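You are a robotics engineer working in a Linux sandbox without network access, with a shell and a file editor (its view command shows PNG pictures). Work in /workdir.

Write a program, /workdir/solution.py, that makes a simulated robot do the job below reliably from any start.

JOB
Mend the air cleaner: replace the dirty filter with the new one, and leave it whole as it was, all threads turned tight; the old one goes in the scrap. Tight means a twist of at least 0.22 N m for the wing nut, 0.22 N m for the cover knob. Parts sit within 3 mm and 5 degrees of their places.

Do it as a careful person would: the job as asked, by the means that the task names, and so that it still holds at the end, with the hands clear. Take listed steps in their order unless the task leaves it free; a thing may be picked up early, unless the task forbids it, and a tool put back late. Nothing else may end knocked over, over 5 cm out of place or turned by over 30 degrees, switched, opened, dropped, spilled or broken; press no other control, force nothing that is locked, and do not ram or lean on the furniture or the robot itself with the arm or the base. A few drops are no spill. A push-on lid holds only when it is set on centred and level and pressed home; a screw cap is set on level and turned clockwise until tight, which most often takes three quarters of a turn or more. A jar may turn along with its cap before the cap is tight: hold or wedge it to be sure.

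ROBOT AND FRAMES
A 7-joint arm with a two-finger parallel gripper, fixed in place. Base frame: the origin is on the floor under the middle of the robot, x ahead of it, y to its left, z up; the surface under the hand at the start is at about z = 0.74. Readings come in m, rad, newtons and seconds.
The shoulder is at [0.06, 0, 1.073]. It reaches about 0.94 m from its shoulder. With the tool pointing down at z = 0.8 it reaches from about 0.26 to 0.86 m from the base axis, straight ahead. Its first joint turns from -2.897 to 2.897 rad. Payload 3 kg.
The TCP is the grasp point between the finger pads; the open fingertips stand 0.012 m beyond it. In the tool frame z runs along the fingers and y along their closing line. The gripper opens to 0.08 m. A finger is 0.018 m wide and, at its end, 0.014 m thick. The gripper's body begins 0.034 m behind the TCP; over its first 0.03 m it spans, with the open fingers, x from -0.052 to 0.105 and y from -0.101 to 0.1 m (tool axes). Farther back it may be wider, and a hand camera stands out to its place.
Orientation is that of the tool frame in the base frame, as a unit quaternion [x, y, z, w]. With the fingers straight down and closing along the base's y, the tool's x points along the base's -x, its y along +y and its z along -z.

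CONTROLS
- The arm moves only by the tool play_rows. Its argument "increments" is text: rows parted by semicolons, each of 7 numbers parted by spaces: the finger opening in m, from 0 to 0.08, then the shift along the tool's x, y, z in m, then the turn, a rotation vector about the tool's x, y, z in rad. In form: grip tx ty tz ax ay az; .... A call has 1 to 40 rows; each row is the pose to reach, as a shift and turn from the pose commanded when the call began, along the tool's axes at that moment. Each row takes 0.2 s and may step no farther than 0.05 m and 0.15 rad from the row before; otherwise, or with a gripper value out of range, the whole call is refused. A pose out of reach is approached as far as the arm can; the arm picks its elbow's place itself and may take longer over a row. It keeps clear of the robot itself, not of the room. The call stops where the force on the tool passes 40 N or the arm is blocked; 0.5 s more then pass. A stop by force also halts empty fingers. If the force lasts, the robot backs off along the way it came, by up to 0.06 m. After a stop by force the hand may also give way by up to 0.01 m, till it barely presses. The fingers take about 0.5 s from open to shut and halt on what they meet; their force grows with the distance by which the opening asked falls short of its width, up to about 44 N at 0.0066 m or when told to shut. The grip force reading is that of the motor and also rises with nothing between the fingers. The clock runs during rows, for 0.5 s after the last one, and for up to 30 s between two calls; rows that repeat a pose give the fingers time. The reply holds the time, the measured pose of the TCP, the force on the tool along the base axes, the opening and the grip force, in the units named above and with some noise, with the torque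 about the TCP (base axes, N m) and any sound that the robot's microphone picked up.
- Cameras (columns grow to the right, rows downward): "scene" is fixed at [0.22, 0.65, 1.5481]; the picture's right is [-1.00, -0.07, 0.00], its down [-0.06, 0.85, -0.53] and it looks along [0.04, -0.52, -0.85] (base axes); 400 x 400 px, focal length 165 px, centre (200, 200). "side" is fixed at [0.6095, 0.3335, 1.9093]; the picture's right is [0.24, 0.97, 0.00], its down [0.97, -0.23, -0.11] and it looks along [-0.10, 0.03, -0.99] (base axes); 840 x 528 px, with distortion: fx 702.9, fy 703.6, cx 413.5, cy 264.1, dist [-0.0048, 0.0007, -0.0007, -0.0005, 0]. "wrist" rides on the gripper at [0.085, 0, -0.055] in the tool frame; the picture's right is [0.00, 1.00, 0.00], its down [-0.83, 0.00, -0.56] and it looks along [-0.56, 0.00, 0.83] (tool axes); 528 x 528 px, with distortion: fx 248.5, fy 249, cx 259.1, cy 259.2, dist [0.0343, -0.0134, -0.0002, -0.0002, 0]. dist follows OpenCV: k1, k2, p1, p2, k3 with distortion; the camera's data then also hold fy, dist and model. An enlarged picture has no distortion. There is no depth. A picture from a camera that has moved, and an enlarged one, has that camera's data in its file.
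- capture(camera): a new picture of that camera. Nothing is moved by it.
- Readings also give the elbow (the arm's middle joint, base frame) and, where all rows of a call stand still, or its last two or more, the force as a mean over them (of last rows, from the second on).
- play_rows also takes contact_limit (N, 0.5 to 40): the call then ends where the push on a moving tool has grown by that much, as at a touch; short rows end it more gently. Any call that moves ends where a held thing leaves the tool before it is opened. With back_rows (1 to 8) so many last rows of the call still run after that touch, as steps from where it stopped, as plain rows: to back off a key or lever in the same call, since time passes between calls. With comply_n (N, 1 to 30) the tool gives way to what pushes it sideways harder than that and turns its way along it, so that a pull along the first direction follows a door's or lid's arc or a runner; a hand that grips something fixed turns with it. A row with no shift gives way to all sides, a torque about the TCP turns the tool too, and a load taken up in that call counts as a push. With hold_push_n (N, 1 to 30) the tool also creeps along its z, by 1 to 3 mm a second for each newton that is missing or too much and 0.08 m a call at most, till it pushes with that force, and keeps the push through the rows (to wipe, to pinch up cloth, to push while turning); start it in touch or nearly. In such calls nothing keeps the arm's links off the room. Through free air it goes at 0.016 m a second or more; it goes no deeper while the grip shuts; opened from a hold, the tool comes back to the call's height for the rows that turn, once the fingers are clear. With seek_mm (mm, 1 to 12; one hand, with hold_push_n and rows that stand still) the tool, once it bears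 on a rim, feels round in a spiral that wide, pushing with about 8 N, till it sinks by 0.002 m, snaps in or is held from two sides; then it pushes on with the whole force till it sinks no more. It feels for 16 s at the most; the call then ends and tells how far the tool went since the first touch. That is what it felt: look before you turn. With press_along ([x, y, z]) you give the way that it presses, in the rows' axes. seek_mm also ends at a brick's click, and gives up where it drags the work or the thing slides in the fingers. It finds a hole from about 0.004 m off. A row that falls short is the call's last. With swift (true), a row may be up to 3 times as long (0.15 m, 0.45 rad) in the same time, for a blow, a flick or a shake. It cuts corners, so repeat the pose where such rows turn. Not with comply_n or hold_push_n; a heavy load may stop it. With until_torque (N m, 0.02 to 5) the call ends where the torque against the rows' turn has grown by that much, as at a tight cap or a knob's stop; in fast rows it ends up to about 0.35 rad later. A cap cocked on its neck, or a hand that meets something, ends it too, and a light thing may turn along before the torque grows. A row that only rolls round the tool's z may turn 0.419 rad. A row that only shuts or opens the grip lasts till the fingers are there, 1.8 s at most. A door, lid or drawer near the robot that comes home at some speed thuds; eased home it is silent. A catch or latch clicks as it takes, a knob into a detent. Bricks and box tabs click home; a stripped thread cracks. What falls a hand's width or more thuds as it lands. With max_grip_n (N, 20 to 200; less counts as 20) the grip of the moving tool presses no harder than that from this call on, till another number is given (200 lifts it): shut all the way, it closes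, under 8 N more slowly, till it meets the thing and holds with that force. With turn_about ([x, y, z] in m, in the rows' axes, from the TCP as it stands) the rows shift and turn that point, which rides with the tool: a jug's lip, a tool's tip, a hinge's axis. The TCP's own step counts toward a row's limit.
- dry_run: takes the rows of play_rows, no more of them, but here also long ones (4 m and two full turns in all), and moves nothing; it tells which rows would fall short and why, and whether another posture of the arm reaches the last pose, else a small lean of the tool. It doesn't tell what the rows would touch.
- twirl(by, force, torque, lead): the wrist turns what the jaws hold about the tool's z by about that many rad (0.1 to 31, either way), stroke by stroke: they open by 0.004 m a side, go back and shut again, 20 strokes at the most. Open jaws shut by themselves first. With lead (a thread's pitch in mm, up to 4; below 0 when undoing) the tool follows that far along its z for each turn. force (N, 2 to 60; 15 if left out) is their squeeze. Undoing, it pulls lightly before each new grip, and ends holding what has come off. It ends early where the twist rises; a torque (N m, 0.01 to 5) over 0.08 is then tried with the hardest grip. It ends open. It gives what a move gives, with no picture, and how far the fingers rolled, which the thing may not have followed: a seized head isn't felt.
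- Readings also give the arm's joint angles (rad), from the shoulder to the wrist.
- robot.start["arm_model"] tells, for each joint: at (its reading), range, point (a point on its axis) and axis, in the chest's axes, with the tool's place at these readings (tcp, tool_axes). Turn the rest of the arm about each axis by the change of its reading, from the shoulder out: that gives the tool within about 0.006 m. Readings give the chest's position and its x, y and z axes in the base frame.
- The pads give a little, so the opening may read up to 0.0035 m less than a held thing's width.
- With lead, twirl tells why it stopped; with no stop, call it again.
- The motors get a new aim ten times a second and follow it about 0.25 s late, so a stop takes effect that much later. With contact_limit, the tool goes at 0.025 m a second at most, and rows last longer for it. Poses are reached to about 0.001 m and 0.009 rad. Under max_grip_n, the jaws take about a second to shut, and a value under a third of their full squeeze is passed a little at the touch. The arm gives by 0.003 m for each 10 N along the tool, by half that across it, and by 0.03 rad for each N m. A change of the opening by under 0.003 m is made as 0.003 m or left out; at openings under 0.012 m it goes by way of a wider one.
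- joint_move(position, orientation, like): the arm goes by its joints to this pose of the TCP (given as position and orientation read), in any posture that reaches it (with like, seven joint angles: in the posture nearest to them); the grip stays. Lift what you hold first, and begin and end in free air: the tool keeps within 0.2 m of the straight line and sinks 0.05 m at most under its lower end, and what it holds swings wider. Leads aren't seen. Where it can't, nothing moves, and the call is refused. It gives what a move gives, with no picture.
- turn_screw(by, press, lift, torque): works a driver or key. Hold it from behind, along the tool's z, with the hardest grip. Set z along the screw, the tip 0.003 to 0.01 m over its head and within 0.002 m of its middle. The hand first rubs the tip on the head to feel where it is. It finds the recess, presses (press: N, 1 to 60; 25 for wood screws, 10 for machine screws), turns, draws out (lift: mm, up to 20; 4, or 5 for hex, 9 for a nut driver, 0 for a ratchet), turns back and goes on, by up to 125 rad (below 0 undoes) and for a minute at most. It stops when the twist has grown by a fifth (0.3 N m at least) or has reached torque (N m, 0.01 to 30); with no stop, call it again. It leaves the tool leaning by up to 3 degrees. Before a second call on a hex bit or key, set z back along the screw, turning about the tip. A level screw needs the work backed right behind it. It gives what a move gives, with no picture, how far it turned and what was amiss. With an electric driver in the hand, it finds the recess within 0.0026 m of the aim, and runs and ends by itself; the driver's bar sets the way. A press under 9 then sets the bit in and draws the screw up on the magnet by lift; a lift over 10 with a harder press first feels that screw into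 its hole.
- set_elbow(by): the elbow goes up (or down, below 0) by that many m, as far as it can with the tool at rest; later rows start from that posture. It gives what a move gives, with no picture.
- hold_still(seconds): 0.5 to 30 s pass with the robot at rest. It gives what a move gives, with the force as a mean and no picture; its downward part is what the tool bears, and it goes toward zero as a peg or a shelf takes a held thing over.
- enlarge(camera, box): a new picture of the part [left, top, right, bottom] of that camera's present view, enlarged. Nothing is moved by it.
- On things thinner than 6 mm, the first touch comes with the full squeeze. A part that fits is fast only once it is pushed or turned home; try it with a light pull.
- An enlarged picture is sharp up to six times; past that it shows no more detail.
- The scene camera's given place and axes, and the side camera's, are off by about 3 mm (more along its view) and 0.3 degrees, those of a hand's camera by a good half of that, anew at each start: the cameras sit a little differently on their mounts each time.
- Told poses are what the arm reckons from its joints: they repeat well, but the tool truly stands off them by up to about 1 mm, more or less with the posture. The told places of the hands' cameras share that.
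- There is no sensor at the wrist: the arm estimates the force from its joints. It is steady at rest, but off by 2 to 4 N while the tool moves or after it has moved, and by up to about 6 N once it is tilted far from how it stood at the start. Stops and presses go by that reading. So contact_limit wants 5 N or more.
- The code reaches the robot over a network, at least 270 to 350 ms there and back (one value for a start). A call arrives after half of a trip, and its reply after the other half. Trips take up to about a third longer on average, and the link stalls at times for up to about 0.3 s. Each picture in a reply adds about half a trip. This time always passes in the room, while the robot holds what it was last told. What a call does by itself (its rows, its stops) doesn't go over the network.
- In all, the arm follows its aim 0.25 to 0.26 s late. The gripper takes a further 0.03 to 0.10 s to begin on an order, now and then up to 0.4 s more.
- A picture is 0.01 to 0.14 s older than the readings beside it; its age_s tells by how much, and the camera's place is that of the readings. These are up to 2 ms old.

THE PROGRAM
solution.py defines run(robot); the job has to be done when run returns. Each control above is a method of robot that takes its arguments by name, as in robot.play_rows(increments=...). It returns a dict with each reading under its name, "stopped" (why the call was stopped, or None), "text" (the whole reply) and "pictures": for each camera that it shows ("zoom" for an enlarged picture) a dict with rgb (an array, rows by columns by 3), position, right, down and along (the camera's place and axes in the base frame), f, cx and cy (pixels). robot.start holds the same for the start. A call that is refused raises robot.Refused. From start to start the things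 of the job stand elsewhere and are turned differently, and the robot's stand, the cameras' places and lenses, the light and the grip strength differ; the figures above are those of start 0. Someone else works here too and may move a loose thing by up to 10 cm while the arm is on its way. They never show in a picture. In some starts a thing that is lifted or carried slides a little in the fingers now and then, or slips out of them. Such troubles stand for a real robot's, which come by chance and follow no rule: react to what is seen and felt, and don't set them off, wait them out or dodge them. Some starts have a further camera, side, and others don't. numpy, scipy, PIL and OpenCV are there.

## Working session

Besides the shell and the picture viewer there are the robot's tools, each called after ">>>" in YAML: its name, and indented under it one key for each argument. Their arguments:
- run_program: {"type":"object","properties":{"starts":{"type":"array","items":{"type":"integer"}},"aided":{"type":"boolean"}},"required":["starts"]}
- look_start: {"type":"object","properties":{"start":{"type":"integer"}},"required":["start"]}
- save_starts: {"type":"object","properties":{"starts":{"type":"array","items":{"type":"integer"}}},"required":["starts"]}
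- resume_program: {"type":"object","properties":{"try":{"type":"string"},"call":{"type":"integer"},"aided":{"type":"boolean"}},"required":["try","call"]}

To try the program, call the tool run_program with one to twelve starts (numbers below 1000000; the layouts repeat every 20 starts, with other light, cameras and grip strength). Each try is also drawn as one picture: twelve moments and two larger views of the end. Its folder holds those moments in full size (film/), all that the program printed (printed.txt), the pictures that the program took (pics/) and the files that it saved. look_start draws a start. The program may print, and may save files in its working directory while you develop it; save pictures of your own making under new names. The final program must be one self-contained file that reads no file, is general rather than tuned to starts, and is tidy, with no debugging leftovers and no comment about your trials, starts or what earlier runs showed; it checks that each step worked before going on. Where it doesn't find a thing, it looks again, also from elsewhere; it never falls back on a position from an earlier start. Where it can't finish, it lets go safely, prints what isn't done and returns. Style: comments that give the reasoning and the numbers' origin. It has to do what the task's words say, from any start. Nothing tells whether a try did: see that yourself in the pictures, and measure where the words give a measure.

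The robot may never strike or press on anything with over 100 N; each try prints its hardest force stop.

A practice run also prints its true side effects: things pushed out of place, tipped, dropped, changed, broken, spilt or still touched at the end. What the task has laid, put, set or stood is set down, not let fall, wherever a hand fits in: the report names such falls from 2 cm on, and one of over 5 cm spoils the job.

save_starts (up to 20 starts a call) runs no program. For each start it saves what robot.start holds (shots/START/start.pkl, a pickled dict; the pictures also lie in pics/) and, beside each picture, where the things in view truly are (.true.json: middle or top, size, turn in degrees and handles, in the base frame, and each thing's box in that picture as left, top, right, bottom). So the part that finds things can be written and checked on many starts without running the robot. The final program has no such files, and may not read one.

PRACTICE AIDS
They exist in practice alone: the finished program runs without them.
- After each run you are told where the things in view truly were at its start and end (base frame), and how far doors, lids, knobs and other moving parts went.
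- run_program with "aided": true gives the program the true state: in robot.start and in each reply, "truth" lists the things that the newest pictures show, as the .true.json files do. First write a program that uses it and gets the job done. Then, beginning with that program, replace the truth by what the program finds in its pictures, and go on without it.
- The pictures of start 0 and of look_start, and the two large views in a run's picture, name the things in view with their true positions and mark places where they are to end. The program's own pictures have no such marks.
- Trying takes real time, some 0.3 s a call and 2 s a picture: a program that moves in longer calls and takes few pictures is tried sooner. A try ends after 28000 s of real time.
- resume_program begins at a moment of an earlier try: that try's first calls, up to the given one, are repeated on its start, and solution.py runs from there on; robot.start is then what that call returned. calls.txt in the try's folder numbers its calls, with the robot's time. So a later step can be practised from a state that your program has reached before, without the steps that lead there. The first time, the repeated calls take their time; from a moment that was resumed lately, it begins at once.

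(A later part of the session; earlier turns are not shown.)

```bash
cd /workdir && cat src/a_head.py src/b_parts.py src/c_arm.py
```

```text
"""Changes the filter of an engine's air cleaner.

The cover knob, the cover, the wing nut and the dirty filter come off the stud in turn. The
dirty filter goes in the scrap tray, and the cleaner is built up again with the new one.
Parts are found by their colours and then placed exactly by fitting their outlines to enlarged
wrist pictures. Every move onto a part or a seat ends by touch, and every step is checked by
touch or sight and tried again if it failed.

Lengths are in m and angles in rad unless noted.
"""
from contextlib import suppress
from dataclasses import dataclass
from functools import lru_cache
from itertools import chain, product

import cv2
import numpy as np
from numpy.lib.stride_tricks import sliding_window_view
from scipy.ndimage import map_coordinates
from scipy.spatial.transform import Rotation as Rot

deg = np.radians
UP = np.array([0.0, 0.0, 1.0])

# Heights over the floor, and places in the cleaner's frame, measured on the engine.
BENCH = 0.740
STUD_TOP = 0.860
ENGINE_TOP = 0.905
SHROUD_AHEAD = 0.175    # from the stud to the middle of the engine's red shroud
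TRAY_LEFT = -0.225      # the scrap tray stands beside the cleaner; it is looked for from there
TRAY_FLOOR = 0.744


class Trouble(Exception):
    """A step did not work; it may be tried again."""


class GiveUp(Exception):
    """The job cannot be finished."""


def wrap(angle, period=2 * np.pi):
    return (angle + period / 2) % period - period / 2


def azimuth(point):
    return np.arctan2(point[1], point[0])


def apart(a, b):
    """The distance of two points as seen from above."""
    return np.hypot(a[0] - b[0], a[1] - b[1])


# ---------------------------------------------------------------------------------------------
# The parts. A shape is a list of convex solids and a list of faces whose edges show inside the
# outline. They are given in mm, as measured in enlarged pictures, with the origin in the
# middle of the part's foot and z along its hole.

def ring(radius, z, x=0.0, y=0.0):
    angle = np.linspace(0, 2 * np.pi, 48, endpoint=False)
    return np.c_[x + radius * np.cos(angle), y + radius * np.sin(angle), np.full(48, z)] / 1000


def lathe(*profile, x=0.0, y=0.0):
    return np.vstack([ring(radius, z, x, y) for radius, z in profile])


def knob_shape():
    def disc(radius, **centre):
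        return lathe((radius - 1.5, 12.7), (radius, 14.2), (radius, 23.5), (radius - 1.5, 25), **centre)
    lobes = [disc(5.6, x=12.5 * np.cos(angle), y=12.5 * np.sin(angle)) for angle in deg(np.arange(0, 360, 60))]
    return [lathe((9, 0), (9, 12.7)), disc(15.6)] + lobes, [ring(8.7, 0), ring(3, 0)]


def cover_shape():
    solids = [lathe((43.5, 0), (43.2, 31), (41.3, 37.7), (27, 45)), lathe((27, 45), (24.5, 65.5), (24, 66))]
    return solids, [ring(41.3, 37.7), ring(24, 66), ring(3.5, 66), ring(43.2, 0)]


def filter_shape():
    solids = [lathe((27, 0), (28.2, 1), (28.2, 3.6)), lathe((27.3, 3.6), (27.3, 26.4)),
              lathe((28.2, 26.4), (28.2, 29.8), (27.1, 32))]
    return solids, [ring(4.5, 32), ring(28.2, 26.4), ring(17.5, 0), ring(28.2, 3.6)]


def nut_shape():
    def wing(side, corners):
        return np.array([[x, side * y, z] for y, z in corners for x in (-1.6, 1.6)]) / 1000
    edge = [(6.6, 8.5), (15, 18), (19.7, 16.6), (19.7, 11.1), (11.1, 2.4), (6.6, 1.2)]
    solids = [lathe((7.6, 0), (7.6, 9)), wing(1, edge), wing(-1, edge)]
    backs = [wing(side, edge[i:i + 2]) for side in (-1, 1) for i in (0, 1)]
    return solids, backs + [ring(7.5, 9), ring(5, 9), ring(7.3, 0), ring(4, 0)]


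def tray_shape():
    def rim(radius, z):
        return np.vstack([ring(radius, z, x, y)[::3] for x in (-50, 50) for y in (-65, 65)])
    return [np.vstack([rim(6, 0), rim(10, 30)])], [rim(10, 30)]


@dataclass
class Grip:
    height: float           # how far over its foot the fingers take a part
    width: float            # the opening that is read when it is held there
    gape: float             # the opening that passes it with about 0.01 m to spare on each side
    aside: float = 0.0      # how far off its axis, along the closing line


@dataclass(eq=False)
class Part:
    name: str
    shape: tuple
    colour: tuple           # ranges of hue (degrees), saturation and value; None for bare metal
    layers: tuple           # how much brightness, redness and greenness tell its edges
    spins: tuple = (0,)     # the turns about its axis (degrees) that give different outlines
    tilts: tuple = ()       # the tilts (degrees) at which it may lie when toppled
    rolls: tuple = (0,)     # and its turns about its axis then
    seat: float = 0.0       # the height of its foot in the assembled cleaner
    grip: Grip = None
    from_foot: Grip = None  # the grip of a hand that has to come from the side of its foot
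    pitch: float = 0.0      # how far the hand has to be tipped to take it off its seat
    depth: float = 0.0      # how far beyond the TCP its axis then crosses the fingers
    thread: float = 0.0     # how far it rises on its thread before it is free

    def __post_init__(self):
        self.points = np.vstack(self.shape[0])
        self.height = self.points[:, 2].max()
        self.radius = np.hypot(*self.points[:, :2].T).max()


RED = (-12, 9), (0.4, 1), (0.2, 1)
KNOB = Part('cover knob', knob_shape(), ((31, 55), (0.52, 1), (0.35, 1)), (0, 1, 3), range(0, 60, 15), (65, 90), (0, 30),
            seat=0.850, grip=Grip(0.021, 0.0347, 0.054), from_foot=Grip(-0.0035, 0.017, 0.038), thread=0.0056)
# The cover's skirt is wider than the jaws: from that side, it is pinched by its wall.
COVER = Part('filter cover', cover_shape(), ((-180, 180), (0, 0.25), (0, 0.27)), (1, 1, 0), (0,), (90, 120),
             seat=0.784, grip=Grip(0.059, 0.0525, 0.074), from_foot=Grip(0.004, 0.0025, 0.022, aside=0.042))
NUT = Part('wing nut', nut_shape(), None, (1, 1.5, 0), range(0, 180, 6), (90, 115), (-18, 0, 18),
           seat=0.816, grip=Grip(0.017, 0.0387, 0.056), from_foot=Grip(0.010, 0.0387, 0.056), thread=0.0072)
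# The filter sits so low that a level hand would strike the shroud; tipped, it stays clear.
FILTER = dict(tilts=(90,), seat=0.784, grip=Grip(0.026, 0.055, 0.074), from_foot=Grip(0.006, 0.055, 0.074),
              pitch=deg(35), depth=0.005)
OLD = Part('dirty filter', filter_shape(), ((10, 32), (0.3, 0.7), (0.15, 0.62)), (0.3, 2, 0), **FILTER)
NEW = Part('new filter', filter_shape(), ((10, 29), (0.7, 1), (0.4, 1)), (0.3, 2, 0), **FILTER)
TRAY = Part('scrap tray', tray_shape(), ((-180, 180), (0, 0.25), (0.27, 1)), (1, 2, 0), range(0, 180, 6))


LEVEL = deg(6)      # a smaller tilt may be the pictures' error


@dataclass
class Place:
    """Where a part is, and the share of its outline that was seen there."""
    foot: np.ndarray
    turn: Rot
    score: float = 0.0

    @property
    def axis(self):
        return self.turn.apply(UP)

    @property
    def tilt(self):
        return np.arccos(np.clip(self.axis[2], -1, 1))

    @property
    def yaw(self):
        """The yaw of a hand that closes along the part's y, as the wings of the nut lie."""
        return azimuth(self.turn.apply([0, 1, 0])) - np.pi / 2

    def points(self, part):
        return self.turn.apply(part.points) + self.foot

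    def middle(self, part):
        return self.foot + self.axis * part.height / 2

    def is_like(self, other):
        return np.linalg.norm(self.foot - other.foot) < 0.012 and np.dot(self.axis, other.axis) > np.cos(deg(15))


def standing(part, foot):
    """The ways in which a part may stand upright at a point."""
    return [Place(np.array(foot, float), Rot.from_euler('z', deg(spin))) for spin in part.spins]


def resting(part, point, turn):
    """A part that rests, turned so, on a surface, with its middle over this point of it."""
    middle = turn.apply(UP) * part.height / 2
    return Place(point - np.r_[middle[:2], turn.apply(part.points)[:, 2].min()], turn)


# ---------------------------------------------------------------------------------------------
# The arm. A pose is [x, y, z, yaw, pitch, lean] of the TCP. With all angles zero the fingers
# point down and close along the base's y. Pitch tips the hand about its closing line, camera
# side down when negative; lean tips it sideways. Yaw is not wrapped, as the wrist cannot wrap.

FINGERS_DOWN = Rot.from_quat([0, 1, 0, 0])
OPEN = 0.08


def attitude(pose):
    return Rot.from_euler('ZYX', [pose[3], pose[4], -pose[5]]) * FINGERS_DOWN


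def hand_pose(point, yaw, pitch=0.0, lean=0.0, depth=0.0):
    """The pose that has the point this far beyond the TCP."""
    pose = np.r_[point, yaw, pitch, lean]
    pose[:3] -= attitude(pose).apply([0, 0, depth])
    return pose


def raised(pose, by):
    return pose + [0, 0, by, 0, 0, 0]


def backed(pose, by):
    """The pose drawn back along the fingers."""
    return hand_pose(pose[:3], *pose[3:], depth=by)


def upright_pitch(axis):
    """The pitch of the hand that sets this axis of the tool frame upright."""
    return np.arctan2(axis[0], -axis[2])


def flips_wrist(pose):
    """Near the bench the forearm points down and 20 to 45 degrees outward. Fingers that come in line with it, or
    point farther out, make the wrist flip over."""
    outward, sideways, _ = Rot.from_euler('z', -azimuth(pose)).apply(attitude(pose).apply(UP))
    return outward > np.sin(deg(36 if abs(sideways) > np.sin(deg(14)) else 21))


def to_base(pose, points):
    return attitude(pose).apply(points) + pose[:3]


def to_tool(pose, points):
    return attitude(pose).inv().apply(points - pose[:3])


def split(start, poses, step, turn=0.145):
    """Poses from start on through the given ones, at most a step and a turn apart."""
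    rows = []
    for pose in poses:
        change = pose - start
        angle = np.hypot(abs(change[3]) + abs(change[5]), change[4])    # at worst, yaw and lean add up
        count = int(np.ceil(max(np.linalg.norm(change[:3]) / step, angle / turn, 1)))
        rows += [start + change * k / count for k in range(1, count + 1)]
        start = pose
    return rows


def finger(side, opening):
    """Corners in the tool frame that enclose a finger, as the wrist camera sees it."""
    sections = (0.0105, -0.001, 0.0135), (0.0105, 0.016, 0.0135), (0.012, -0.001, -0.034), (0.016, 0.035, -0.034)
    return np.array([[x, side * (opening / 2 + y), z] for half, y, z in sections for x in (-half, half)])


@lru_cache
def hand_points(opening):
    """Points all through the fingers, the gripper's body, the camera and the wrist, in the tool frame."""
    boxes = [((-0.009, 0.009), (side * opening / 2, side * (opening / 2 + 0.018)), (-0.034, 0.012)) for side in (-1, 1)]
    boxes += [((-0.04, 0.04), (-0.101, 0.101), (-0.10, -0.034)),
              ((0.052, 0.105), (-0.035, 0.035), (-0.08, -0.052)),
              ((-0.052, 0.052), (-0.052, 0.052), (-0.25, -0.046))]
    grids = [np.meshgrid(*[np.linspace(a, b, 2 + int(abs(b - a) / 0.015)) for a, b in box]) for box in boxes]
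    return np.vstack([np.stack(grid, -1).reshape(-1, 3) for grid in grids])


class Arm:
    """Plays rows, and keeps track of the commanded pose, from which the rows count."""

    def __init__(self, robot):
        self.robot = robot
        self.reading = robot.start
        # The wrist's range is centred 45 degrees left of the arm's direction; that unwraps the yaw.
        self.pose = np.r_[0, 0, 0, azimuth(robot.start['position']) + deg(45), 0, 0]
        self.pose = self.measured()
        self.grip = OPEN
        self.held = None    # the opening at which a part is held

    def measured(self):
        yaw, pitch, lean = (Rot.from_quat(self.reading['orientation']) * FINGERS_DOWN.inv()).as_euler('ZYX')
        return np.r_[self.reading['position'], self.pose[3] + wrap(yaw - self.pose[3]), pitch, -lean]

    def text(self, rows):
        lines, last = [], np.zeros(3)
        for row in rows:
            turn = (attitude(self.pose).inv() * attitude(row)).as_rotvec()
            if np.linalg.norm(turn - last) > np.pi:     # past half a turn, go on the long way round
                turn *= 1 - 2 * np.pi / np.linalg.norm(turn)
            lines.append(' '.join('%.5f' % value for value in (self.grip, *to_tool(self.pose, row[:3]), *turn)))
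            last = turn
        return ';'.join(lines)

    def play(self, increments, goal, **options):
        """One call of play_rows. Returns why it stopped early, if it did."""
        try:
            self.reading = self.robot.play_rows(increments=increments, **options)
        except self.robot.Refused as refusal:
            raise Trouble('a move was refused (%s)' % refusal)
        stopped = self.reading['stopped']
        start, self.pose = self.pose, goal
        way = goal - start
        if stopped and "row's line" in stopped and way[:3].any():
            self.pose = start + way * np.dot(self.measured()[:3] - start[:3], way[:3]) / np.dot(way[:3], way[:3])
        elif stopped:
            self.pose = start + way / 2     # the yaw is within half a turn of this one
            self.pose = self.measured()
        if self.held and abs(self.reading['opening'] - self.held) > 0.004:
            # The fingers have closed further: in the air, or on the part where it is thinner.
            self.reading = self.robot.hold_still(seconds=1.5)
            self.held = self.reading['opening'] if self.reading['opening'] > 0.001 else None
            raise Trouble('it slipped in the fingers')
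        return stopped

    def move(self, *poses, grip=None, step=0.04, **options):
        """Moves through the poses. Returns why it stopped early, if it did."""
        if grip is not None:
            self.grip = grip
        rows = split(self.pose, poses or [self.pose], step, 0.4 if options.get('swift') else 0.145)
        for first in range(0, len(rows), 40):
            chunk = rows[first:first + 40]
            stopped = self.play(self.text(chunk), chunk[-1], **options)
            if stopped and 'left the tool' in stopped:
                # The opening shows that nothing was lost (a pushed wing loses touch, too): go on.
                nearest = np.argmin(np.linalg.norm((np.array(chunk) - self.pose) * [1, 1, 1, 0.1, 0.1, 0.1], axis=1))
                return self.move(*rows[min(first + nearest + 1, len(rows) - 1):], step=step, **options)
            if stopped:
                return stopped
        return None

    def go(self, *poses, **options):
        """A move through free air, which has to arrive. A small miss, as is left by a push, is made up for once."""
        for _ in range(2):
            stopped = self.move(*poses, **options)
            error = self.measured() - self.pose
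            miss = np.linalg.norm(error[:3])
            if not stopped and miss < 0.003 and np.abs(error[3:]).max() < 0.05:
                # Sums of many steps drift, and single readings show the joints' friction: blend the two.
                self.pose = self.pose + 0.4 * error
                return
            self.pose, poses = self.measured(), poses[-1:]
            if stopped or miss > 0.01:
                break
        raise Trouble('the hand did not arrive (%s)' % (stopped or 'out of reach'))

    def feel(self, pose):
        """Moves slowly till it touches, with the least force that can be told. Did it touch?"""
        return bool(self.move(pose, step=0.004, contact_limit=5))

    def lower(self, pose, beyond=0.0, slack=0.002):
        """Feels its way down to the pose, and lower by beyond. Did it get there?

        An early touch is tried twice, as the force reading alone may wander that much."""
        for _ in range(2):
            self.feel(raised(pose, -beyond))
            if self.pose[2] < pose[2] + slack:
                return True
        return False

    def roll(self, by, grip, **options):
        """Turns the level hand about its axis, after a row that sets the grip."""
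        self.grip = grip
        count = int(np.ceil(abs(by) / 0.35))
        rows = ['%.5f 0 0 0 0 0 %.5f' % (grip, -by * k / max(count, 1)) for k in range(count + 1)]
        return self.play(';'.join(rows), self.pose + [0, 0, 0, by, 0, 0], **options)

    def unwind(self, pose):
        """Draws back, rises and goes by the joints to a high, level pose, with the elbow up and the wrist straight.

        Rows leave the elbow wherever it has drifted, and from there the wrist may flip or meet its limits."""
        self.move(backed(self.pose, 0.03))
        self.move(raised(self.pose, max(0, pose[2] - self.pose[2])))
        like = [azimuth(pose), -0.4, 0, 2.3, 0, 1.2, azimuth(pose) - pose[3]]
        with suppress(self.robot.Refused):
            self.reading = self.robot.joint_move(position=pose[:3].tolist(), orientation=attitude(pose).as_quat().tolist(),
                                                 like=[float(angle) for angle in like])
            self.pose = pose
        self.pose = self.measured()

    def can_follow(self, way):
        rows = way[::-int(np.ceil(len(way) / 40))][::-1]
        try:
            return self.robot.dry_run(increments=self.text(rows))['text'].startswith('every row is in reach')
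        except self.robot.Refused:
            return False

    def shut_on(self, width, force=200, slack=0.002):
        """Shuts the fingers. Is something of this width between them?"""
        self.move(grip=0.0, max_grip_n=force)
        if abs(self.reading['opening'] - width) < slack:
            self.held = self.reading['opening']
        return self.held is not None

    def release(self, opening):
        self.held = None
        self.move(grip=opening)


@dataclass
class Block:
    """An obstacle that stands on the bench: a rectangle, grown by a radius, up to a height."""
    centre: np.ndarray
    top: float
    radius: float = 0.0
    half: tuple = (0.0, 0.0)
    yaw: float = 0.0

    def aside(self, points):
        local = Rot.from_euler('z', -self.yaw).apply(points - self.centre)[:, :2]
        return np.linalg.norm(np.maximum(np.abs(local) - self.half, 0), axis=1) - self.radius


def clearance(points, blocks):
    return min(np.maximum(block.aside(points), points[:, 2] - block.top).min() for block in blocks)


def rise_needed(points, blocks, floor):
    """How far the points must rise to be over the floor, and 0.008 m over blocks within 0.012 m."""
    rises = [np.max(block.top + 0.008 - points[block.aside(points) < 0.012, 2], initial=0) for block in blocks]
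    return max(floor - points[:, 2].min(), *rises)
```

```bash
cd /workdir && cat src/d_view.py src/e_eyes.py
```

```text
# ---------------------------------------------------------------------------------------------
# Sight

CLEAR_EDGE = 0.025      # a slope per pixel that counts in full: a step of about 9 % in brightness


class View:
    """A picture without distortion, its camera, and the pixels that the fingers leave free."""

    def __init__(self, picture):
        self.rgb, self.f = np.ascontiguousarray(picture['rgb']), float(picture['f'])
        self.centre = np.array([picture['cx'], picture['cy']], float)
        if 'dist' in picture:
            lens, plain = (np.array([[self.f, 0, self.centre[0]], [0, fy, self.centre[1]], [0, 0, 1]])
                           for fy in (picture['fy'], self.f))
            self.rgb = cv2.undistort(self.rgb, lens, np.array(picture['dist'], float), None, plain)
        self.eye = np.array(picture['position'], float)
        self.axes = np.array([picture['right'], picture['down'], picture['along']], float)
        self.free = np.ones(self.rgb.shape[:2], np.float32)
        self.known_slopes = {}

    def correct(self, error):
        """Shifts and turns the camera along and about its own axes."""
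        self.eye = self.eye + error[:3] @ self.axes
        self.axes = Rot.from_rotvec(error[3:] @ self.axes).apply(self.axes)

    def project(self, points):
        local = (np.atleast_2d(points) - self.eye) @ self.axes.T
        return self.centre + self.f * local[:, :2] / np.maximum(local[:, 2:], 0.001)

    def at_height(self, pixel, z):
        ray = np.r_[(pixel - self.centre) / self.f, 1] @ self.axes
        return self.eye + ray * (z - self.eye[2]) / ray[2]

    def covered(self, points):
        """The pixels that a convex body covers."""
        corners = cv2.convexHull(np.int32(self.project(points)))
        return cv2.fillConvexPoly(np.zeros_like(self.free), corners, 1)

    def hide(self, points):
        self.free *= 1 - self.covered(points)

    def coloured(self, colour):
        hsv = cv2.cvtColor(cv2.GaussianBlur(np.float32(self.rgb) / 255, (0, 0), 0.7), cv2.COLOR_RGB2HSV)
        hsv[..., 0] = wrap(hsv[..., 0], 360)
        low, high = np.transpose(colour)
        return np.all((hsv >= low) & (hsv <= high), axis=2) * self.free

    def layers(self, blur):
        """Log brightness and two colour shares: shadows hardly show in the latter."""
        red, green, blue = np.moveaxis(cv2.GaussianBlur(np.float32(self.rgb), (0, 0), blur), 2, 0)
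        total = red + green + blue + 40     # the offset keeps the grain of dark pixels down
        return np.dstack([np.log(total), (red - blue) / total, (green - blue) / total])

    def odd(self):
        """Pixels that are not plain bench: of another colour than most, or with fine detail."""
        layers = self.layers(0.9)
        tint = np.abs(layers[..., 1] - np.median(layers[..., 1])) > 0.07
        detail = np.abs(layers[..., 0] - cv2.GaussianBlur(layers[..., 0], (0, 0), 2.5))
        detail = cv2.GaussianBlur(detail, (0, 0), 1.5)
        return (tint | (detail > 0.012 + 2 * np.median(detail))) * self.free

    def slopes(self, weights):
        if weights not in self.known_slopes:
            layers = self.layers(1.3) * np.float32(weights)
            self.known_slopes[weights] = [cv2.Sobel(layers, cv2.CV_32F, dx, 1 - dx) / 8 * self.free[..., None]
                                          for dx in (1, 0)]
        return self.known_slopes[weights]

    def outline(self, part, place, step=5.0):
        """Points on the part's visible edges, every few pixels: in space, as pixels, and their normals."""
        solids, faces = part.shape
        hulls, samples = [], []
        for points in solids + faces:
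            points = place.turn.apply(points) + place.foot
            pixels = self.project(points)
            order = cv2.convexHull(np.float32(pixels), returnPoints=False)[:, 0]
            points, pixels = points[order], pixels[order]
            sides = np.roll(pixels, -1, 0) - pixels
            lengths = np.linalg.norm(sides, axis=1) + 1e-9
            normals = sides[:, ::-1] * [1, -1] / lengths[:, None]
            hulls.append((normals, (pixels * normals).sum(1)))
            ends = np.r_[0, np.cumsum(lengths)]
            along = np.arange(step / 2, min(ends[-1], 5000), step)
            i = np.searchsorted(ends, along, 'right') - 1
            share = ((along - ends[i]) / lengths[i])[:, None]
            samples.append(np.c_[points[i] + share * (np.roll(points, -1, 0) - points)[i],
                                 pixels[i] + share * sides[i], normals[i]])
        # A solid's outline is lost inside any other solid, a face's edge behind a solid on the camera's side of it.
        levels = [(piece[:, 2].min() + piece[:, 2].max()) / 2 for piece in solids + faces]
        eye_level = np.dot(place.axis, self.eye - place.foot)
        for k, level in enumerate(levels):
            for j, (normals, offsets) in enumerate(hulls[:len(solids)]):
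                if j != k and (k < len(solids) or (levels[j] - level) * (eye_level - level) > 0):
                    outside = samples[k][:, 3:5] + 0.5 * samples[k][:, 5:]
                    samples[k] = samples[k][(outside @ normals.T - offsets).max(1) > 0]
        samples = np.vstack(samples)
        samples = samples[map_coordinates(self.free, samples[:, [4, 3]].T, order=0, cval=1) > 0]
        return samples[:, :3], samples[:, 3:5], samples[:, 5:]


MAP_STEP = 0.003
MAP = np.stack(np.meshgrid(np.arange(-0.3, 1.1, MAP_STEP), np.arange(-1.1, 1.1, MAP_STEP)), axis=2)


def from_above(view, mask, z):
    """A mask of the picture laid on the level plane at z, over all that the arm can reach."""
    pixels = view.project(np.c_[MAP.reshape(-1, 2), np.full(MAP.size // 2, z)])
    return cv2.remap(np.float32(mask), np.float32(pixels.reshape(MAP.shape)), None, cv2.INTER_LINEAR)


def patches(view, mask, z, radius, count=12):
    """Places at height z where the mask fills a circle of this radius and little around it."""
    plan = from_above(view, mask, z)
    inner, outer = (cv2.GaussianBlur(plan, (0, 0), share * radius / MAP_STEP) for share in (0.6, 1.2))
    contrast = inner - 1.25 * outer
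    found = []
    for _ in range(count):
        row, column = np.unravel_index(contrast.argmax(), contrast.shape)
        if contrast[row, column] < 0.02:
            break
        found.append((contrast[row, column], np.r_[MAP[row, column], z]))
        cv2.circle(contrast, (int(column), int(row)), int(2 * radius / MAP_STEP), 0, -1)
    return found


def shroud_bearing(view, stud):
    """The direction from the stud to the engine, and the red area that tells it.

    Within 0.115 m of the stud, the only red is the near edge of the round shroud, and that is
    symmetric about the line sought."""
    offsets = MAP - stud[:2]
    red = from_above(view, view.coloured(RED), 0.872) * (np.linalg.norm(offsets, axis=2) < 0.115)
    return azimuth((offsets * red[..., None]).sum((0, 1))), red.sum() * MAP_STEP ** 2


def edge_strength(gx, gy, nx, ny):
    """How strong an edge with this normal is; slopes along the edge count against it."""
    return np.linalg.norm(gx * nx + gy * ny, axis=-1) - 0.7 * np.linalg.norm(gy * nx - gx * ny, axis=-1)


def nearest_edges(slopes, pixels, normals, reach):
    """For each outline point, the way along its normal to the best edge, and how clear that is."""
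    steps = np.arange(-reach, reach + 0.1, 0.5)
    line = np.float32(pixels[:, None] + steps[:, None] * normals[:, None])
    gx, gy = (cv2.remap(slope, line, None, cv2.INTER_LINEAR) for slope in slopes)
    strength = edge_strength(gx, gy, *normals.T[:, :, None, None])
    inner = strength[:, 1:-1]
    peaks = np.where((inner >= strength[:, :-2]) & (inner >= strength[:, 2:]), inner, 0)
    best = np.argmax(peaks * np.exp(-(steps[1:-1] / reach) ** 2), axis=1)
    return steps[best + 1], np.clip(peaks[np.arange(len(best)), best] / CLEAR_EDGE, 0, 1)


def refine(view, part, place, spread):
    """Moves a place till the part's outline lies on the picture's edges (robust least squares).

    The spread says how far off the place may be: three shifts and three turns, in base axes."""
    total = np.zeros(6)     # in units of the spread
    for reach in (12, 12, 8, 6, 4, 3, 3):   # pixels
        points, pixels, normals = view.outline(part, place)
        if len(points) < 20:
            return Place(place.foot, place.turn)
        offsets, weights = nearest_edges(view.slopes(part.layers), pixels, normals, reach)
        # How many pixels each point moves along its normal as it moves in space.
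        pull = np.c_[normals * view.f, -((pixels - view.centre) * normals).sum(1)] @ view.axes
        pull /= (points - view.eye) @ view.axes[2:].T
        middle = place.middle(part)
        rows = np.c_[pull, np.cross(points - middle, pull)] * spread
        change = np.zeros(6)
        for _ in range(4):
            # Neighbouring points err alike, so each counts as if it were good to 2.5 pixels only.
            trust = weights / 2.5 ** 2 / (1 + ((offsets - rows @ change) / (0.3 * reach)) ** 2)
            change = np.linalg.solve(rows.T @ (rows * trust[:, None]) + np.eye(6), rows.T @ (trust * offsets) - total)
        total += change
        score = np.mean(weights * np.exp(-((offsets - rows @ change) / 2.0) ** 2))
        shift, swing = np.split(change * spread, 2)
        turn = Rot.from_rotvec(swing) * place.turn
        place = Place(middle + shift - turn.apply(UP) * part.height / 2, turn, score)
    return place


def best_of(places):
    return max(places, key=lambda place: place.score, default=None)


def match(view, part, places, spread, reach):
    """The best fit of the part among the given places, each shifted by up to reach.

    Each outline is first slid over coarse maps of the edges in eight directions; the best few
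    are then refined."""
    cell = 5
    maps = [np.clip(edge_strength(*view.slopes(part.layers), np.cos(angle), np.sin(angle)) / CLEAR_EDGE, 0, 1)
            for angle in np.float32(np.arange(8) * np.pi / 8)]
    maps = np.array([cv2.dilate(edges, np.ones((cell + 2, cell + 2)))[cell // 2::cell, cell // 2::cell] for edges in maps])
    maps -= 0.5 * np.roll(maps, 4, axis=0)      # clutter has edges in all directions
    span = int(reach * view.f / np.linalg.norm(places[0].foot - view.eye) / cell) + 1
    windows = sliding_window_view(np.pad(maps, ((0, 0), (span, span + 1), (span, span + 1))), (2 * span + 1,) * 2, (1, 2))
    trials = []
    for place in places:
        _, pixels, normals = view.outline(part, place, step=8.0)
        if len(pixels) >= 12:
            directions = np.round(np.arctan2(normals[:, 1], normals[:, 0]) * 8 / np.pi).astype(int) % 8
            columns, rows = np.clip(pixels // cell, 0, np.array(windows.shape[2:0:-1]) - 1).astype(int).T
            votes = windows[directions, rows, columns].mean(0)
            shift = (np.array(np.unravel_index(votes.argmax(), votes.shape))[::-1] - span) * cell
            middle = place.middle(part)
            moved = view.at_height(view.project(middle)[0] + shift, middle[2]) - middle
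            trials.append((votes.max(), Place(place.foot + moved, place.turn)))
    trials.sort(key=lambda trial: -trial[0])
    fits = [refine(view, part, place, spread) for _, place in trials[:4 + len(trials) // 20]]
    return best_of(fits) or Place(places[0].foot, places[0].turn)


SEEN, SURE = 0.5, 0.68      # true fits score 0.55 to 0.95, chance fits in clutter under 0.5


class Eyes:
    """Finds parts with the wrist camera."""

    def __init__(self, robot, arm):
        self.robot, self.arm = robot, arm
        self.first_view, self.first_pose = View(robot.start['pictures']['wrist']), arm.measured()
        self.error = np.zeros(6)    # of the camera's mounting, see calibrate

    def view(self, point=None, size=None):
        """A new picture: the whole one, or enlarged to this distance round a point."""
        first = self.first_view
        if point is None:
            view = View(self.robot.capture(camera='wrist')['pictures']['wrist'])
        else:
            # The camera rides on the hand, so the first picture's data tell where the point shows.
            point = to_base(self.first_pose, to_tool(self.arm.measured(), point))
            side = min(first.free.shape) - 1
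            half = int(np.clip(first.f * size / max((point - first.eye) @ first.axes[2], 0.01), side / 12, side / 2))
            x, y = (int(value) for value in np.clip(first.project(point)[0], half, side - half))
            view = View(self.robot.enlarge(camera='wrist', box=[x - half, y - half, x + half, y + half])['pictures']['zoom'])
        # The hand settles by up to 1 mm after a move's reply; the camera's place tells where it is now.
        turn = Rot.from_matrix(view.axes.T @ first.axes) * attitude(self.first_pose)
        position = view.eye - turn.apply(to_tool(self.first_pose, first.eye))
        self.arm.reading = {**self.arm.reading, 'position': position, 'orientation': turn.as_quat()}
        view.correct(self.error)
        for side in (-1, 1):
            view.hide(turn.apply(finger(side, self.arm.reading['opening'])) + position)
        return view

    def close_view(self, part, point, reach):
        return self.view(point, 1.3 * part.radius + 0.01 + reach)

    def fit(self, view, part, places, spread, reach):
        """The best of the places; it scores nothing where the part's colour is not there."""
        place = match(view, part, places, spread, reach)
        if part in (OLD, NEW):      # only the hole tells a filter's ends apart: try it the other way round
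            reversed_place = Place(place.foot + place.axis * part.height, place.turn * Rot.from_euler('x', np.pi))
            place = best_of([place, refine(view, part, reversed_place, spread)])
        if part.colour:
            inside = view.covered(place.points(part)) * view.free
            if (view.coloured(part.colour) * inside).sum() < 0.15 * inside.sum():
                place.score = 0.0
        return place

    def look(self, part, place, reach=0.012):
        """The part's place if it is near this one and stands or lies much like it, else None."""
        view = self.close_view(part, place.middle(part), reach)
        places = [Place(place.foot, place.turn * Rot.from_euler('z', deg(spin))) for spin in part.spins]
        swing = 0.05 if place.tilt < LEVEL else 0.12
        found = self.fit(view, part, places, [0.004] * 3 + [swing, swing, 0.1], reach)
        return found if found.score > SEEN else None

    def look_in_hand(self, part, carried):
        """The held part's place in the tool frame, or None. It may have swung about the closing line."""
        view = self.close_view(part, to_base(self.arm.measured(), carried.middle(part)), 0.008)
        hand = self.arm.measured()
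        spins = part.spins if part is KNOB else [0]     # the pads have lined up the nut's wings
        places = [Place(to_base(hand, swing.apply(carried.foot)),
                        attitude(hand) * swing * carried.turn * Rot.from_euler('z', deg(spin)))
                  for swing in (Rot.from_euler('y', deg(angle)) for angle in (0, -12, 12, -24, 24, -40, 40)) for spin in spins]
        found = self.fit(view, part, places, [0.003] * 3 + [0.08] * 3, 0.008)
        if found.score > SEEN:
            return Place(to_tool(hand, found.foot), attitude(hand).inv() * found.turn, found.score)
        return None

    def identify(self, part, point):
        """The part's place if it is on the line of sight to the point, however it lies, else None.

        The likely ways are tried first: on either end on the bench, then toppled, and then in any attitude
        on the engine or the stud. A fit counts less as the fingers hide more of it."""
        view = self.close_view(part, point, 0.02)
        pixel = view.project(point)[0]
        ends = [(0, tilt, spin) for tilt in (0, 180) for spin in part.spins]
        sides = [(way, tilt, spin) for way in range(0, 360, 15) for tilt in part.tilts for spin in part.rolls]
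        askew = [(way, tilt, spin) for way in range(0, 360, 30) for tilt in (15, 30, 45, 60) for spin in part.rolls]
        best = Place(point, Rot.identity())
        for angles, heights in ((ends, [BENCH]), (sides, [BENCH]), (ends + sides + askew, np.arange(0.76, 0.89, 0.02))):
            places = [resting(part, np.r_[view.at_height(pixel, z + min(part.radius, part.height / 2))[:2], z], turn)
                      for turn in Rot.from_euler('ZYZ', deg(angles)) for z in heights]
            place = self.fit(view, part, places, [0.01, 0.01, 0.015 if len(heights) > 1 else 0.002] + [0.15] * 3, 0.02)
            inside = view.covered(place.points(part))
            place.score *= (inside * view.free).sum() / max(inside.sum(), 1)
            best = best_of([best, place])
            if best.score > SURE or part is TRAY:
                break
        return best if best.score > SEEN else None

    def sightings(self, view, part, others):
        """Points of a whole picture where the part may lie on the bench among the others, the likeliest first."""
        mask = view.odd()
        for other, place in others.items():
            mask *= 1 - cv2.dilate(view.covered(place.points(other)), np.ones((5, 5)))
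        if part.colour:
            mask = np.maximum(view.coloured(part.colour), 0.4 * mask)
        radius = part.radius * (0.7 if part is NUT else 1)  # the nut fills little of its circle
        return [point for _, point in patches(view, mask, BENCH + part.height / 2, radius, 20)]

    def calibrate(self, sights):
        """Finds the camera's mounting error from pictures of the seated knob. Returns the knob's foot.

        sights are the camera's axes, its place, and the knob's foot as seen from there. The error turns with the
        hand and the knob does not, which tells them apart. The mounting is off by about 2 mm and 3 mrad, the
        arm by 0.7 mm; a fit is good to 0.2 mm across the view and 0.5 mm along it."""
        rows = [np.c_[np.zeros((6, 3)), np.diag([1 / 0.002] * 3 + [1 / 0.003] * 3)], np.eye(9)[2:3] / 0.0007]
        values = [np.zeros(6), [KNOB.seat / 0.0007]]
        for axes, eye, foot in sights:
            weight = 1 / np.array([0.0002, 0.0002, 0.0005])
            rows.append(weight[:, None] * np.c_[axes, -np.eye(3), -np.cross(np.eye(3), axes @ (foot - eye)).T])
            values.append(weight * (axes @ foot))
        solution = np.linalg.lstsq(np.vstack(rows), np.concatenate(values), rcond=None)[0]
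        self.error = self.error + solution[3:]
        return solution[:3]
```

```bash
cd /workdir && sed -n 1,400p src/f_job.py
```

```text
# ---------------------------------------------------------------------------------------------
# The job

TRIES = 12              # for each step
HOVER = 0.045           # from this high over a grip the camera sees the whole part between the fingers
UPRIGHT = deg(15)       # a part that stands straighter than this has not toppled
PITCHES = deg(np.arange(-40, 56, 5))    # beyond these the camera or the gripper's body meets the bench
# Where the hand looks over the bench from: ahead and left of the stud, and its yaw (degrees).
LOOKOUTS = (-0.23, 0, 0), (-0.18, -0.18, 0), (-0.18, 0.18, 0), (0, 0, 150), (-0.08, 0, 0), (-0.1, -0.1, 90), (-0.1, 0.1, -80)


class Handler:
    """Knows where things are, and takes, carries and sets down the parts."""

    def __init__(self, robot):
        self.robot = robot
        self.arm = Arm(robot)
        self.eyes = Eyes(robot, self.arm)
        self.stud = None        # a point of the stud's axis
        self.heading = 0.0      # from the stud to the engine
        self.at = {}            # the places of the parts that are not in the hand
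        self.part = None        # the part that was gripped last
        self.carried = None     # its place in the tool frame
        self.gape = OPEN        # and the opening that lets it go
        self.shunned = []       # spots where it could not be set down
        self.failed = []        # poses in which it could not be gripped

    # What is where

    def point(self, ahead, left, z):
        return Rot.from_euler('z', self.heading).apply([ahead, left, 0]) + self.on_stud(z)

    def on_stud(self, z):
        return np.r_[self.stud[:2], z]

    def is_on_stud(self, part):
        place = self.at.get(part)
        return place is not None and apart(place.middle(part), self.stud) < 0.006 and place.tilt < UPRIGHT

    def fixed_blocks(self):
        return [Block(self.stud, 0.791, 0.047),                                             # the cleaner's dish
                Block(self.stud, STUD_TOP, 0.004),
                Block(self.point(SHROUD_AHEAD, 0, 0), 0.885, 0.10),                         # the shroud
                Block(self.point(SHROUD_AHEAD, 0, 0), ENGINE_TOP, 0.06),                    # the starter on it
                Block(self.point(0.155, -0.03, 0), 0.80, 0, (0.10, 0.11), self.heading),    # base and intake pipe
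                Block(self.point(0.175, -0.12, 0), 0.87, 0, (0.06, 0.06), self.heading),    # cylinder head
                Block(self.point(0.30, 0.36, 0), 1.0, 0, (0.19, 0.25), self.heading)]       # the standing leaflet

    def loose_blocks(self, but=None):
        blocks = []
        for part, place in self.at.items():
            points = place.points(part)
            top = points[:, 2].max()
            if part is TRAY:
                walls = [((x, 0, 0), (0, 0.075)) for x in (-0.058, 0.058)] + [((0, y, 0), (0.06, 0)) for y in (-0.073, 0.073)]
                blocks += [Block(place.foot + place.turn.apply(middle), top, 0.003, half, place.yaw) for middle, half in walls]
            elif part is not but:
                middle = place.middle(part)
                blocks.append(Block(middle, top, np.hypot(*(points - middle)[:, :2].T).max()))
        return blocks

    def blocks(self):
        return self.fixed_blocks() + self.loose_blocks()

    def locate(self, view, part):
        """Looks for a part where it was, on the stud, and wherever the whole picture shows something like it."""
        others = {other: place for other, place in self.at.items() if other is not part and TRAY not in (part, other)}
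        guesses = [self.at[part]] if part in self.at else []
        if part is self.part and not any(self.is_on_stud(other) and other.seat == part.seat != COVER.seat for other in others):
            guesses.append(Place(self.on_stud(part.seat + part.thread), Rot.identity()))
        points = [point for point in self.eyes.sightings(view, part, others) if self.is_over_bench(point) and
                  all(apart(point, place.middle(other)) > 0.7 * other.radius for other, place in others.items())]
        # What has left the fingers over the stud may hang on its tip.
        points = points[:4] + ([self.on_stud(STUD_TOP - 0.02)] if part is self.part else [])
        places = []
        for place in filter(None, chain((self.eyes.look(part, guess) for guess in guesses),
                                        (self.eyes.identify(part, point) for point in points))):
            if clearance(place.middle(part)[None], self.fixed_blocks()) > -0.02:    # deeper in, it is the engine's own edges
                places.append(place)
                if place.score > SURE:
                    break
        return best_of(places)

    def is_over_bench(self, point):
        """Is the point over the bench, before the leaflet with its pictures of the parts?"""
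        ahead, left, _ = Rot.from_euler('z', -self.heading).apply(point - self.stud)
        return -0.36 < ahead < (0.1 if left > 0.1 else 0.3) and np.hypot(*point[:2]) < 0.95

    def lookout(self, ahead, left, yaw):
        return hand_pose(self.point(ahead, left, 1.02), self.heading + deg(yaw))

    def unwind(self):
        self.arm.unwind(raised(self.lookout(*LOOKOUTS[0]), 0.06))   # a joint move may sink by 0.05 m

    def find(self, wanted):
        """Looks over the bench, from one place after another till the wanted part is found.

        A poor fit has to be seen from two places. Things may have been moved meanwhile, so the first look
        also checks the other loose parts."""
        self.unwind()
        doubtful = []
        for number, lookout in enumerate(LOOKOUTS):
            pose = self.lookout(*lookout)
            if self.way_to(pose) is None:
                continue
            self.travel(pose, OPEN)
            view = self.eyes.view()
            for part in list(self.at) if number == 0 else []:
                if part is not wanted and not self.is_on_stud(part) and not any(
                        apart(point, self.at[part].middle(part)) < 0.025 for point in self.eyes.sightings(view, part, {})[:2]):
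                    self.at[part] = self.locate(view, part) or self.at[part]
            place = self.locate(view, wanted)
            if place and (place.score > SURE or any(place.is_like(other) for other in doubtful)):
                self.at[wanted] = place
                return
            doubtful += [place] if place else []
        if not doubtful:
            raise Trouble('the %s is nowhere to be seen' % wanted.name)
        self.at[wanted] = best_of(doubtful)

    # Ways

    def load(self):
        """Points all through the held part, in the tool frame."""
        if not self.arm.held:
            return np.zeros((0, 3))
        points = np.vstack([self.part.points[::5] * [share, share, 1] for share in (1, 0.5, 0)])
        return self.carried.turn.apply(points) + self.carried.foot

    def way_to(self, goal, then=()):
        """A way that the arm can follow, or None.

        The empty hand passes over everything. A part is carried slowly and no higher than need
        be, so that it comes to no harm if it slips. If the arm cannot turn the hand while it
        is tipped, the hand is levelled for the turn."""
        start, level = self.arm.pose, [1, 1, 1, 1, 0, 0]
        step, floor = (0.015, BENCH + 0.015) if self.arm.held else (0.04, ENGINE_TOP + 0.01)
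        body = np.vstack([hand_points(self.arm.held or OPEN), self.load()])
        blocks = self.blocks() if self.stud is not None else [Block(start[:3], floor)]
        for corners in ([goal], [start * level, goal * level, goal]):
            way = np.array([start] + split(start, corners, step))
            for pose in way:
                pose[2] += rise_needed(to_base(pose, body), blocks, floor)
            count = np.arange(len(way))
            way[:, 2] = (way[:, 2] - step * np.abs(count[:, None] - count)).max(1)   # ramps up to each rise
            # The arm cuts corners, so it rests where the way straight up ends and the way down begins.
            way = split(start, [way[0], way[0], *way, way[-1], goal], 1.25 * step)
            if (corners[0] is not goal or not any(map(flips_wrist, way))) and self.arm.can_follow(way + list(then)):
                return way
        return None

    def travel(self, goal, opening=None):
        way = self.way_to(goal)
        if way is None:
            raise Trouble('it is out of reach')
        if opening is not None and self.arm.pose[2] < ENGINE_TOP:
            # The fingers may still be round a part: they keep their opening till they are up.
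            self.arm.go(*way, step=0.05)
            self.arm.move(grip=opening)
        else:
            self.arm.go(*way, grip=opening, step=0.05)

    def choose(self, options, opening, but=None, floor=BENCH):
        """The best of the (cost, pose) options: clear of things, within the wrist's range, and in reach."""
        points, fixed, loose = hand_points(opening), self.fixed_blocks(), self.loose_blocks(but)
        ranked = []
        for cost, pose in options:
            hand, near = to_base(pose, points), to_base(backed(pose, HOVER - 0.01), points)
            if deg(-100) <= pose[3] - azimuth(pose) <= deg(185) and hand[:, 2].min() > floor:    # the last joint's range
                room = clearance(hand, fixed + loose)
                # The fixed blocks are drawn large, so the last of the way, which is felt, may lead a little into them.
                if room > -0.012 and clearance(hand, loose) > -0.001 and clearance(near, fixed + loose) > 0:
                    ranked.append((cost + 10 * flips_wrist(pose) + 1000 * max(0, 0.005 - room) + 20 * max(0, 0.03 - room), pose))
        refused = []
        for _, pose in sorted(ranked, key=lambda option: option[0]):
            if all(np.abs(pose - other)[3:].max() > deg(20) for other in refused):
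                if self.way_to(backed(pose, HOVER), then=[pose]) is not None:
                    return pose
                refused.append(pose)
        raise Trouble('no pose of the hand reaches it')

    # Taking

    def work_yaw(self, part):
        """The hand's yaw at the stud. A tipped hand leans away from the engine, but 30 degrees off the forearm's line."""
        return min(self.heading, azimuth(self.stud)) + deg(150) if part.pitch else self.heading

    def grip_for(self, part, pose):
        return part.from_foot if attitude(pose).apply(UP) @ self.at[part].axis > np.cos(deg(62)) else part.grip

    def grip_pose(self, part, grip, yaw, pitch, lean=0.0):
        """The pose next to these angles that closes square to the part's axis, and along the nut's wings."""
        place = self.at[part]
        axis = place.axis if place.tilt > LEVEL else UP
        line = attitude([0, 0, 0, yaw, pitch, lean]).apply([0, 1, 0])
        if part is NUT:     # level, so that both fingers get down to the wings of a lying nut
            wings = place.turn.apply([0, 1, 0]) * [1, 1, 0]
            line = wings * np.copysign(1, wings @ line)
        else:
            line = line - axis * (line @ axis)
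        line /= np.linalg.norm(line) + 1e-9
        lean = np.arcsin(np.clip(-line[2] / np.cos(pitch), -1, 1))
        yaw += wrap(azimuth(line) - np.arctan2(np.cos(lean), -np.sin(lean) * np.sin(pitch)) - yaw)
        pose = hand_pose(place.foot + place.axis * grip.height + line * grip.aside, yaw, pitch, lean, part.depth)
        # The pads are large enough to take a low part up to 0.013 m off their middle.
        return raised(pose, np.clip(BENCH + 0.0005 - to_base(pose, hand_points(grip.gape))[:, 2].min(), 0, 0.013))

    def plan_grip(self, part):
        """The best grip holds the part as it is put on. The next best lets it be set down most nearly upright."""
        place = self.at[part]
        level = place.tilt < LEVEL
        yaws = self.heading + deg(np.arange(-120, 200, 90 if part is NUT else 15))
        if level and self.is_on_stud(part) and part is not NUT:
            yaws = [self.work_yaw(part)]
        options = []
        for yaw, pitch in product(yaws, deg([0, 20, 35, -20]) if level else PITCHES):
            pose = self.grip_pose(part, part.grip, yaw, pitch)
            pose = self.grip_pose(part, self.grip_for(part, pose), *pose[3:])
            # The part has to stay before the gripper's body.
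            if abs(pose[5]) < deg(25) and to_tool(pose, place.points(part))[:, 2].min() > -0.032:
                upright = upright_pitch(attitude(pose).inv().apply(UP if level else place.axis))
                swing, tilt_left = abs(wrap(upright - part.pitch)), abs(upright - np.clip(upright, PITCHES[1], PITCHES[-2]))
                failures = sum(np.abs(pose - other)[3:].max() < deg(20) for other in self.failed)
                options.append((3 * (swing > deg(3)) + 0.3 * swing + 3 * tilt_left + abs(pose[5])
                                + 0.1 * abs(pose[3] - self.work_yaw(part)) + 0.5 * failures, pose))
        return self.choose(options, part.grip.gape, but=part)

    def hover(self, part, pose):
        """Stops short of the pose and takes a close look at the part."""
        self.gape = self.grip_for(part, pose).gape
        self.travel(backed(pose, HOVER), self.gape)
        place = self.eyes.look(part, self.at[part])
        if place is None:
            raise Trouble('it is not where it was')
        self.at[part] = place
        return place

    def close_in(self, pose):
        self.arm.go(backed(pose, HOVER - 0.01))
        if not self.arm.lower(pose):
            raise Trouble('something is in the way of the fingers')

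    def take_hold(self, part):
        """Notes that the part is in the hand, and how."""
        place, hand = self.at.pop(part), self.arm.measured()
        self.part, self.carried = part, Place(to_tool(hand, place.foot), attitude(hand).inv() * place.turn)
        self.check_hold()

    def check_hold(self):
        seen = self.eyes.look_in_hand(self.part, self.carried)
        self.carried = seen or self.carried
        return seen is not None

    def make_room(self, part):
        """Sets aside the nearest loose part if it lies within the hand's half width of this one."""
        gaps = {other: apart(place.middle(other), self.at[part].middle(part)) - other.radius
                for other, place in self.at.items() if other not in (part, OLD, TRAY) and not self.is_on_stud(other)}
        if gaps and min(gaps.values()) < 0.105:
            self.pick(min(gaps, key=gaps.get), may_make_room=False)
            self.park()

    def pick(self, part, may_make_room=True):
        try:
            planned = self.plan_grip(part)
        except Trouble:
            if may_make_room:
                self.make_room(part)
            raise
        self.failed.append(planned)
        grip, axis = self.grip_for(part, planned), self.at[part].axis
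        place = self.hover(part, planned)
        pose = self.grip_pose(part, grip, *planned[3:])
        if np.abs(pose - planned)[3:].max() > deg(15) or place.axis @ axis < np.cos(deg(30)):
            raise Trouble('it lies otherwise than it seemed')
        self.close_in(pose)
        if not self.arm.shut_on(grip.width):
            raise Trouble('the fingers did not get it')
        self.failed = []
        self.take_hold(part)

    def is_held_straight(self):
        """A screw is turned about the hand's axis; for other parts the hand can make up for a small swing."""
        slack = deg(2.5 if self.part.thread else 6)
        return abs(upright_pitch(self.carried.axis) - self.part.pitch) < slack and abs(self.carried.axis[1]) < deg(4)

    def fetch(self, part):
        """Picks a part up, setting it down and taking it anew till it is held straight."""
        for _ in range(6):
            self.pick(part)
            if self.is_held_straight():
                return
            self.park()
            self.unwind()
        raise Trouble('it cannot be taken straight')

    # Setting down

    def holding_pose(self, foot, yaw, pitch=None):
        """The pose that has the held part's foot at this point, with the part upright unless a pitch is given."""
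        if pitch is None:
            pitch = upright_pitch(self.carried.axis)
            if abs(pitch - self.part.pitch) < deg(1.5):     # no more than the pictures' error
                pitch = self.part.pitch
        pose = np.r_[0, 0, 0, yaw, pitch, 0]
        pose[:3] = foot - attitude(pose).apply(self.carried.foot)
        return pose

    def resting_pose(self, spot, yaw, pitch):
        """The pose that has the held part's lowest point on the surface, and its middle over the spot."""
        turn = attitude([0, 0, 0, yaw, pitch, 0]) * self.carried.turn
        return self.holding_pose(resting(self.part, spot, turn).foot, yaw, pitch)

    def set_down(self, spot):
        """Stands the held part on the spot, as nearly upright as the hand can hold it there.

        A part that will still lie is laid across the arm's direction, where the hand can be tipped both ways."""
        arm, part = self.arm, self.part
        self.shunned.append(spot)
        upright = upright_pitch(self.carried.axis)
        tilts = {pitch: abs(wrap(pitch - upright)) for pitch in [*PITCHES, np.clip(upright, PITCHES[0], PITCHES[-1])]}
        options = [(10 * tilt + 0.1 * abs(yaw - arm.pose[3]) + 3 * (tilt > UPRIGHT) * abs(np.cos(yaw - azimuth(spot))),
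                    self.resting_pose(spot, yaw, pitch))
                   for yaw in arm.pose[3] + deg(np.arange(-270, 271, 15))
                   for pitch, tilt in tilts.items() if tilt < min(tilts.values()) + deg(25)]
        pose = self.choose(options, self.gape, floor=spot[2])
        self.travel(raised(pose, 0.02))
        self.check_hold()
        pose = self.resting_pose(spot, pose[3], pose[4])
        if not arm.lower(pose, beyond=0.012, slack=0.006):
            raise Trouble('something is in the way of setting it down')
        self.shunned = []
        self.let_go()

    def let_go(self):
        """Opens the fingers, rises and checks how the part was left."""
        part, hand = self.part, self.arm.measured()
        place = Place(to_base(hand, self.carried.foot), attitude(hand) * self.carried.turn)
        if place.tilt < 2 * UPRIGHT:    # it settles on its foot
            below = np.r_[place.middle(part)[:2], place.points(part)[:, 2].min()]
            place = Place(below, Rot.from_euler('z', place.yaw))
        self.at[part] = place
        self.arm.release(self.gape)
        self.arm.go(backed(self.arm.pose, HOVER))
        seen = self.eyes.look(part, place)
        if seen and seen.score > SURE:
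            self.at[part] = seen
        else:
            self.find(part)

    def park(self):
        """Sets the held part on the bench: near the stud, but with room for the hand, and well in reach.

        Nearer than 0.48 m, a level hand is in line with the forearm. A part that may topple needs reach to spare."""
        blocks = self.blocks() + [Block(spot, 1.0) for spot in self.shunned]
        far = 0.72 if abs(upright_pitch(self.carried.axis) - self.part.pitch) < UPRIGHT else 0.62

        def cost(spot):
            reach = np.hypot(*spot[:2])
            lacking = max(0, 0.13 - clearance(spot[None], blocks)) + max(0, 0.48 - reach) + max(0, reach - far)
            return apart(spot, self.stud) + 8 * lacking
        self.set_down(min((self.point(ahead, left, BENCH) for ahead in np.arange(-0.23, -0.02, 0.02)
                           for left in np.arange(-0.34, 0.35, 0.02)), key=cost))


class Mender(Handler):
    """The steps of the job."""

    def __init__(self, robot):
        super().__init__(robot)
        self.screwed = {KNOB, NUT}      # the parts whose threads are engaged
        self.filter_line = None         # the stud as the tipped hand finds it
        self.wings = 0.0                # the yaw of the nut's wings, in degrees from the heading

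    # Finding the cleaner

    def find_cleaner(self):
        """The cleaner is the yellow knob next to the red engine. The pictures at hand are tried first, then the
        hand looks round."""
        home = self.arm.pose
        views = [View(picture) for picture in self.robot.start['pictures'].values()]
        for swing in deg([0, 35, -35, 70, -70, 105, -105]):
            if swing:
                self.stud = None
                pose = np.r_[Rot.from_euler('z', swing).apply(home[:3]), azimuth(home) + swing, 0, 0]
                if self.way_to(pose) is None:
                    continue
                self.travel(pose)
                views = [self.eyes.view()]
            guesses = [(contrast, point, *shroud_bearing(view, point)) for view in views
                       for contrast, point in patches(view, view.coloured(KNOB.colour), 0.87, KNOB.radius)]
            # A whole knob has a contrast of over 0.3, and the shroud's near edge covers over 0.002 m2.
            guesses = [guess for guess in guesses if guess[0] > 0.18 and guess[3] > 0.001]
            for _, self.stud, self.heading, _ in sorted(guesses, key=lambda guess: -guess[0])[:3]:
                self.heading = azimuth(self.stud) + wrap(self.heading - azimuth(self.stud))
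                if self.confirm_cleaner():
                    return
        raise GiveUp('the air cleaner is nowhere to be seen')

    def confirm_cleaner(self):
```

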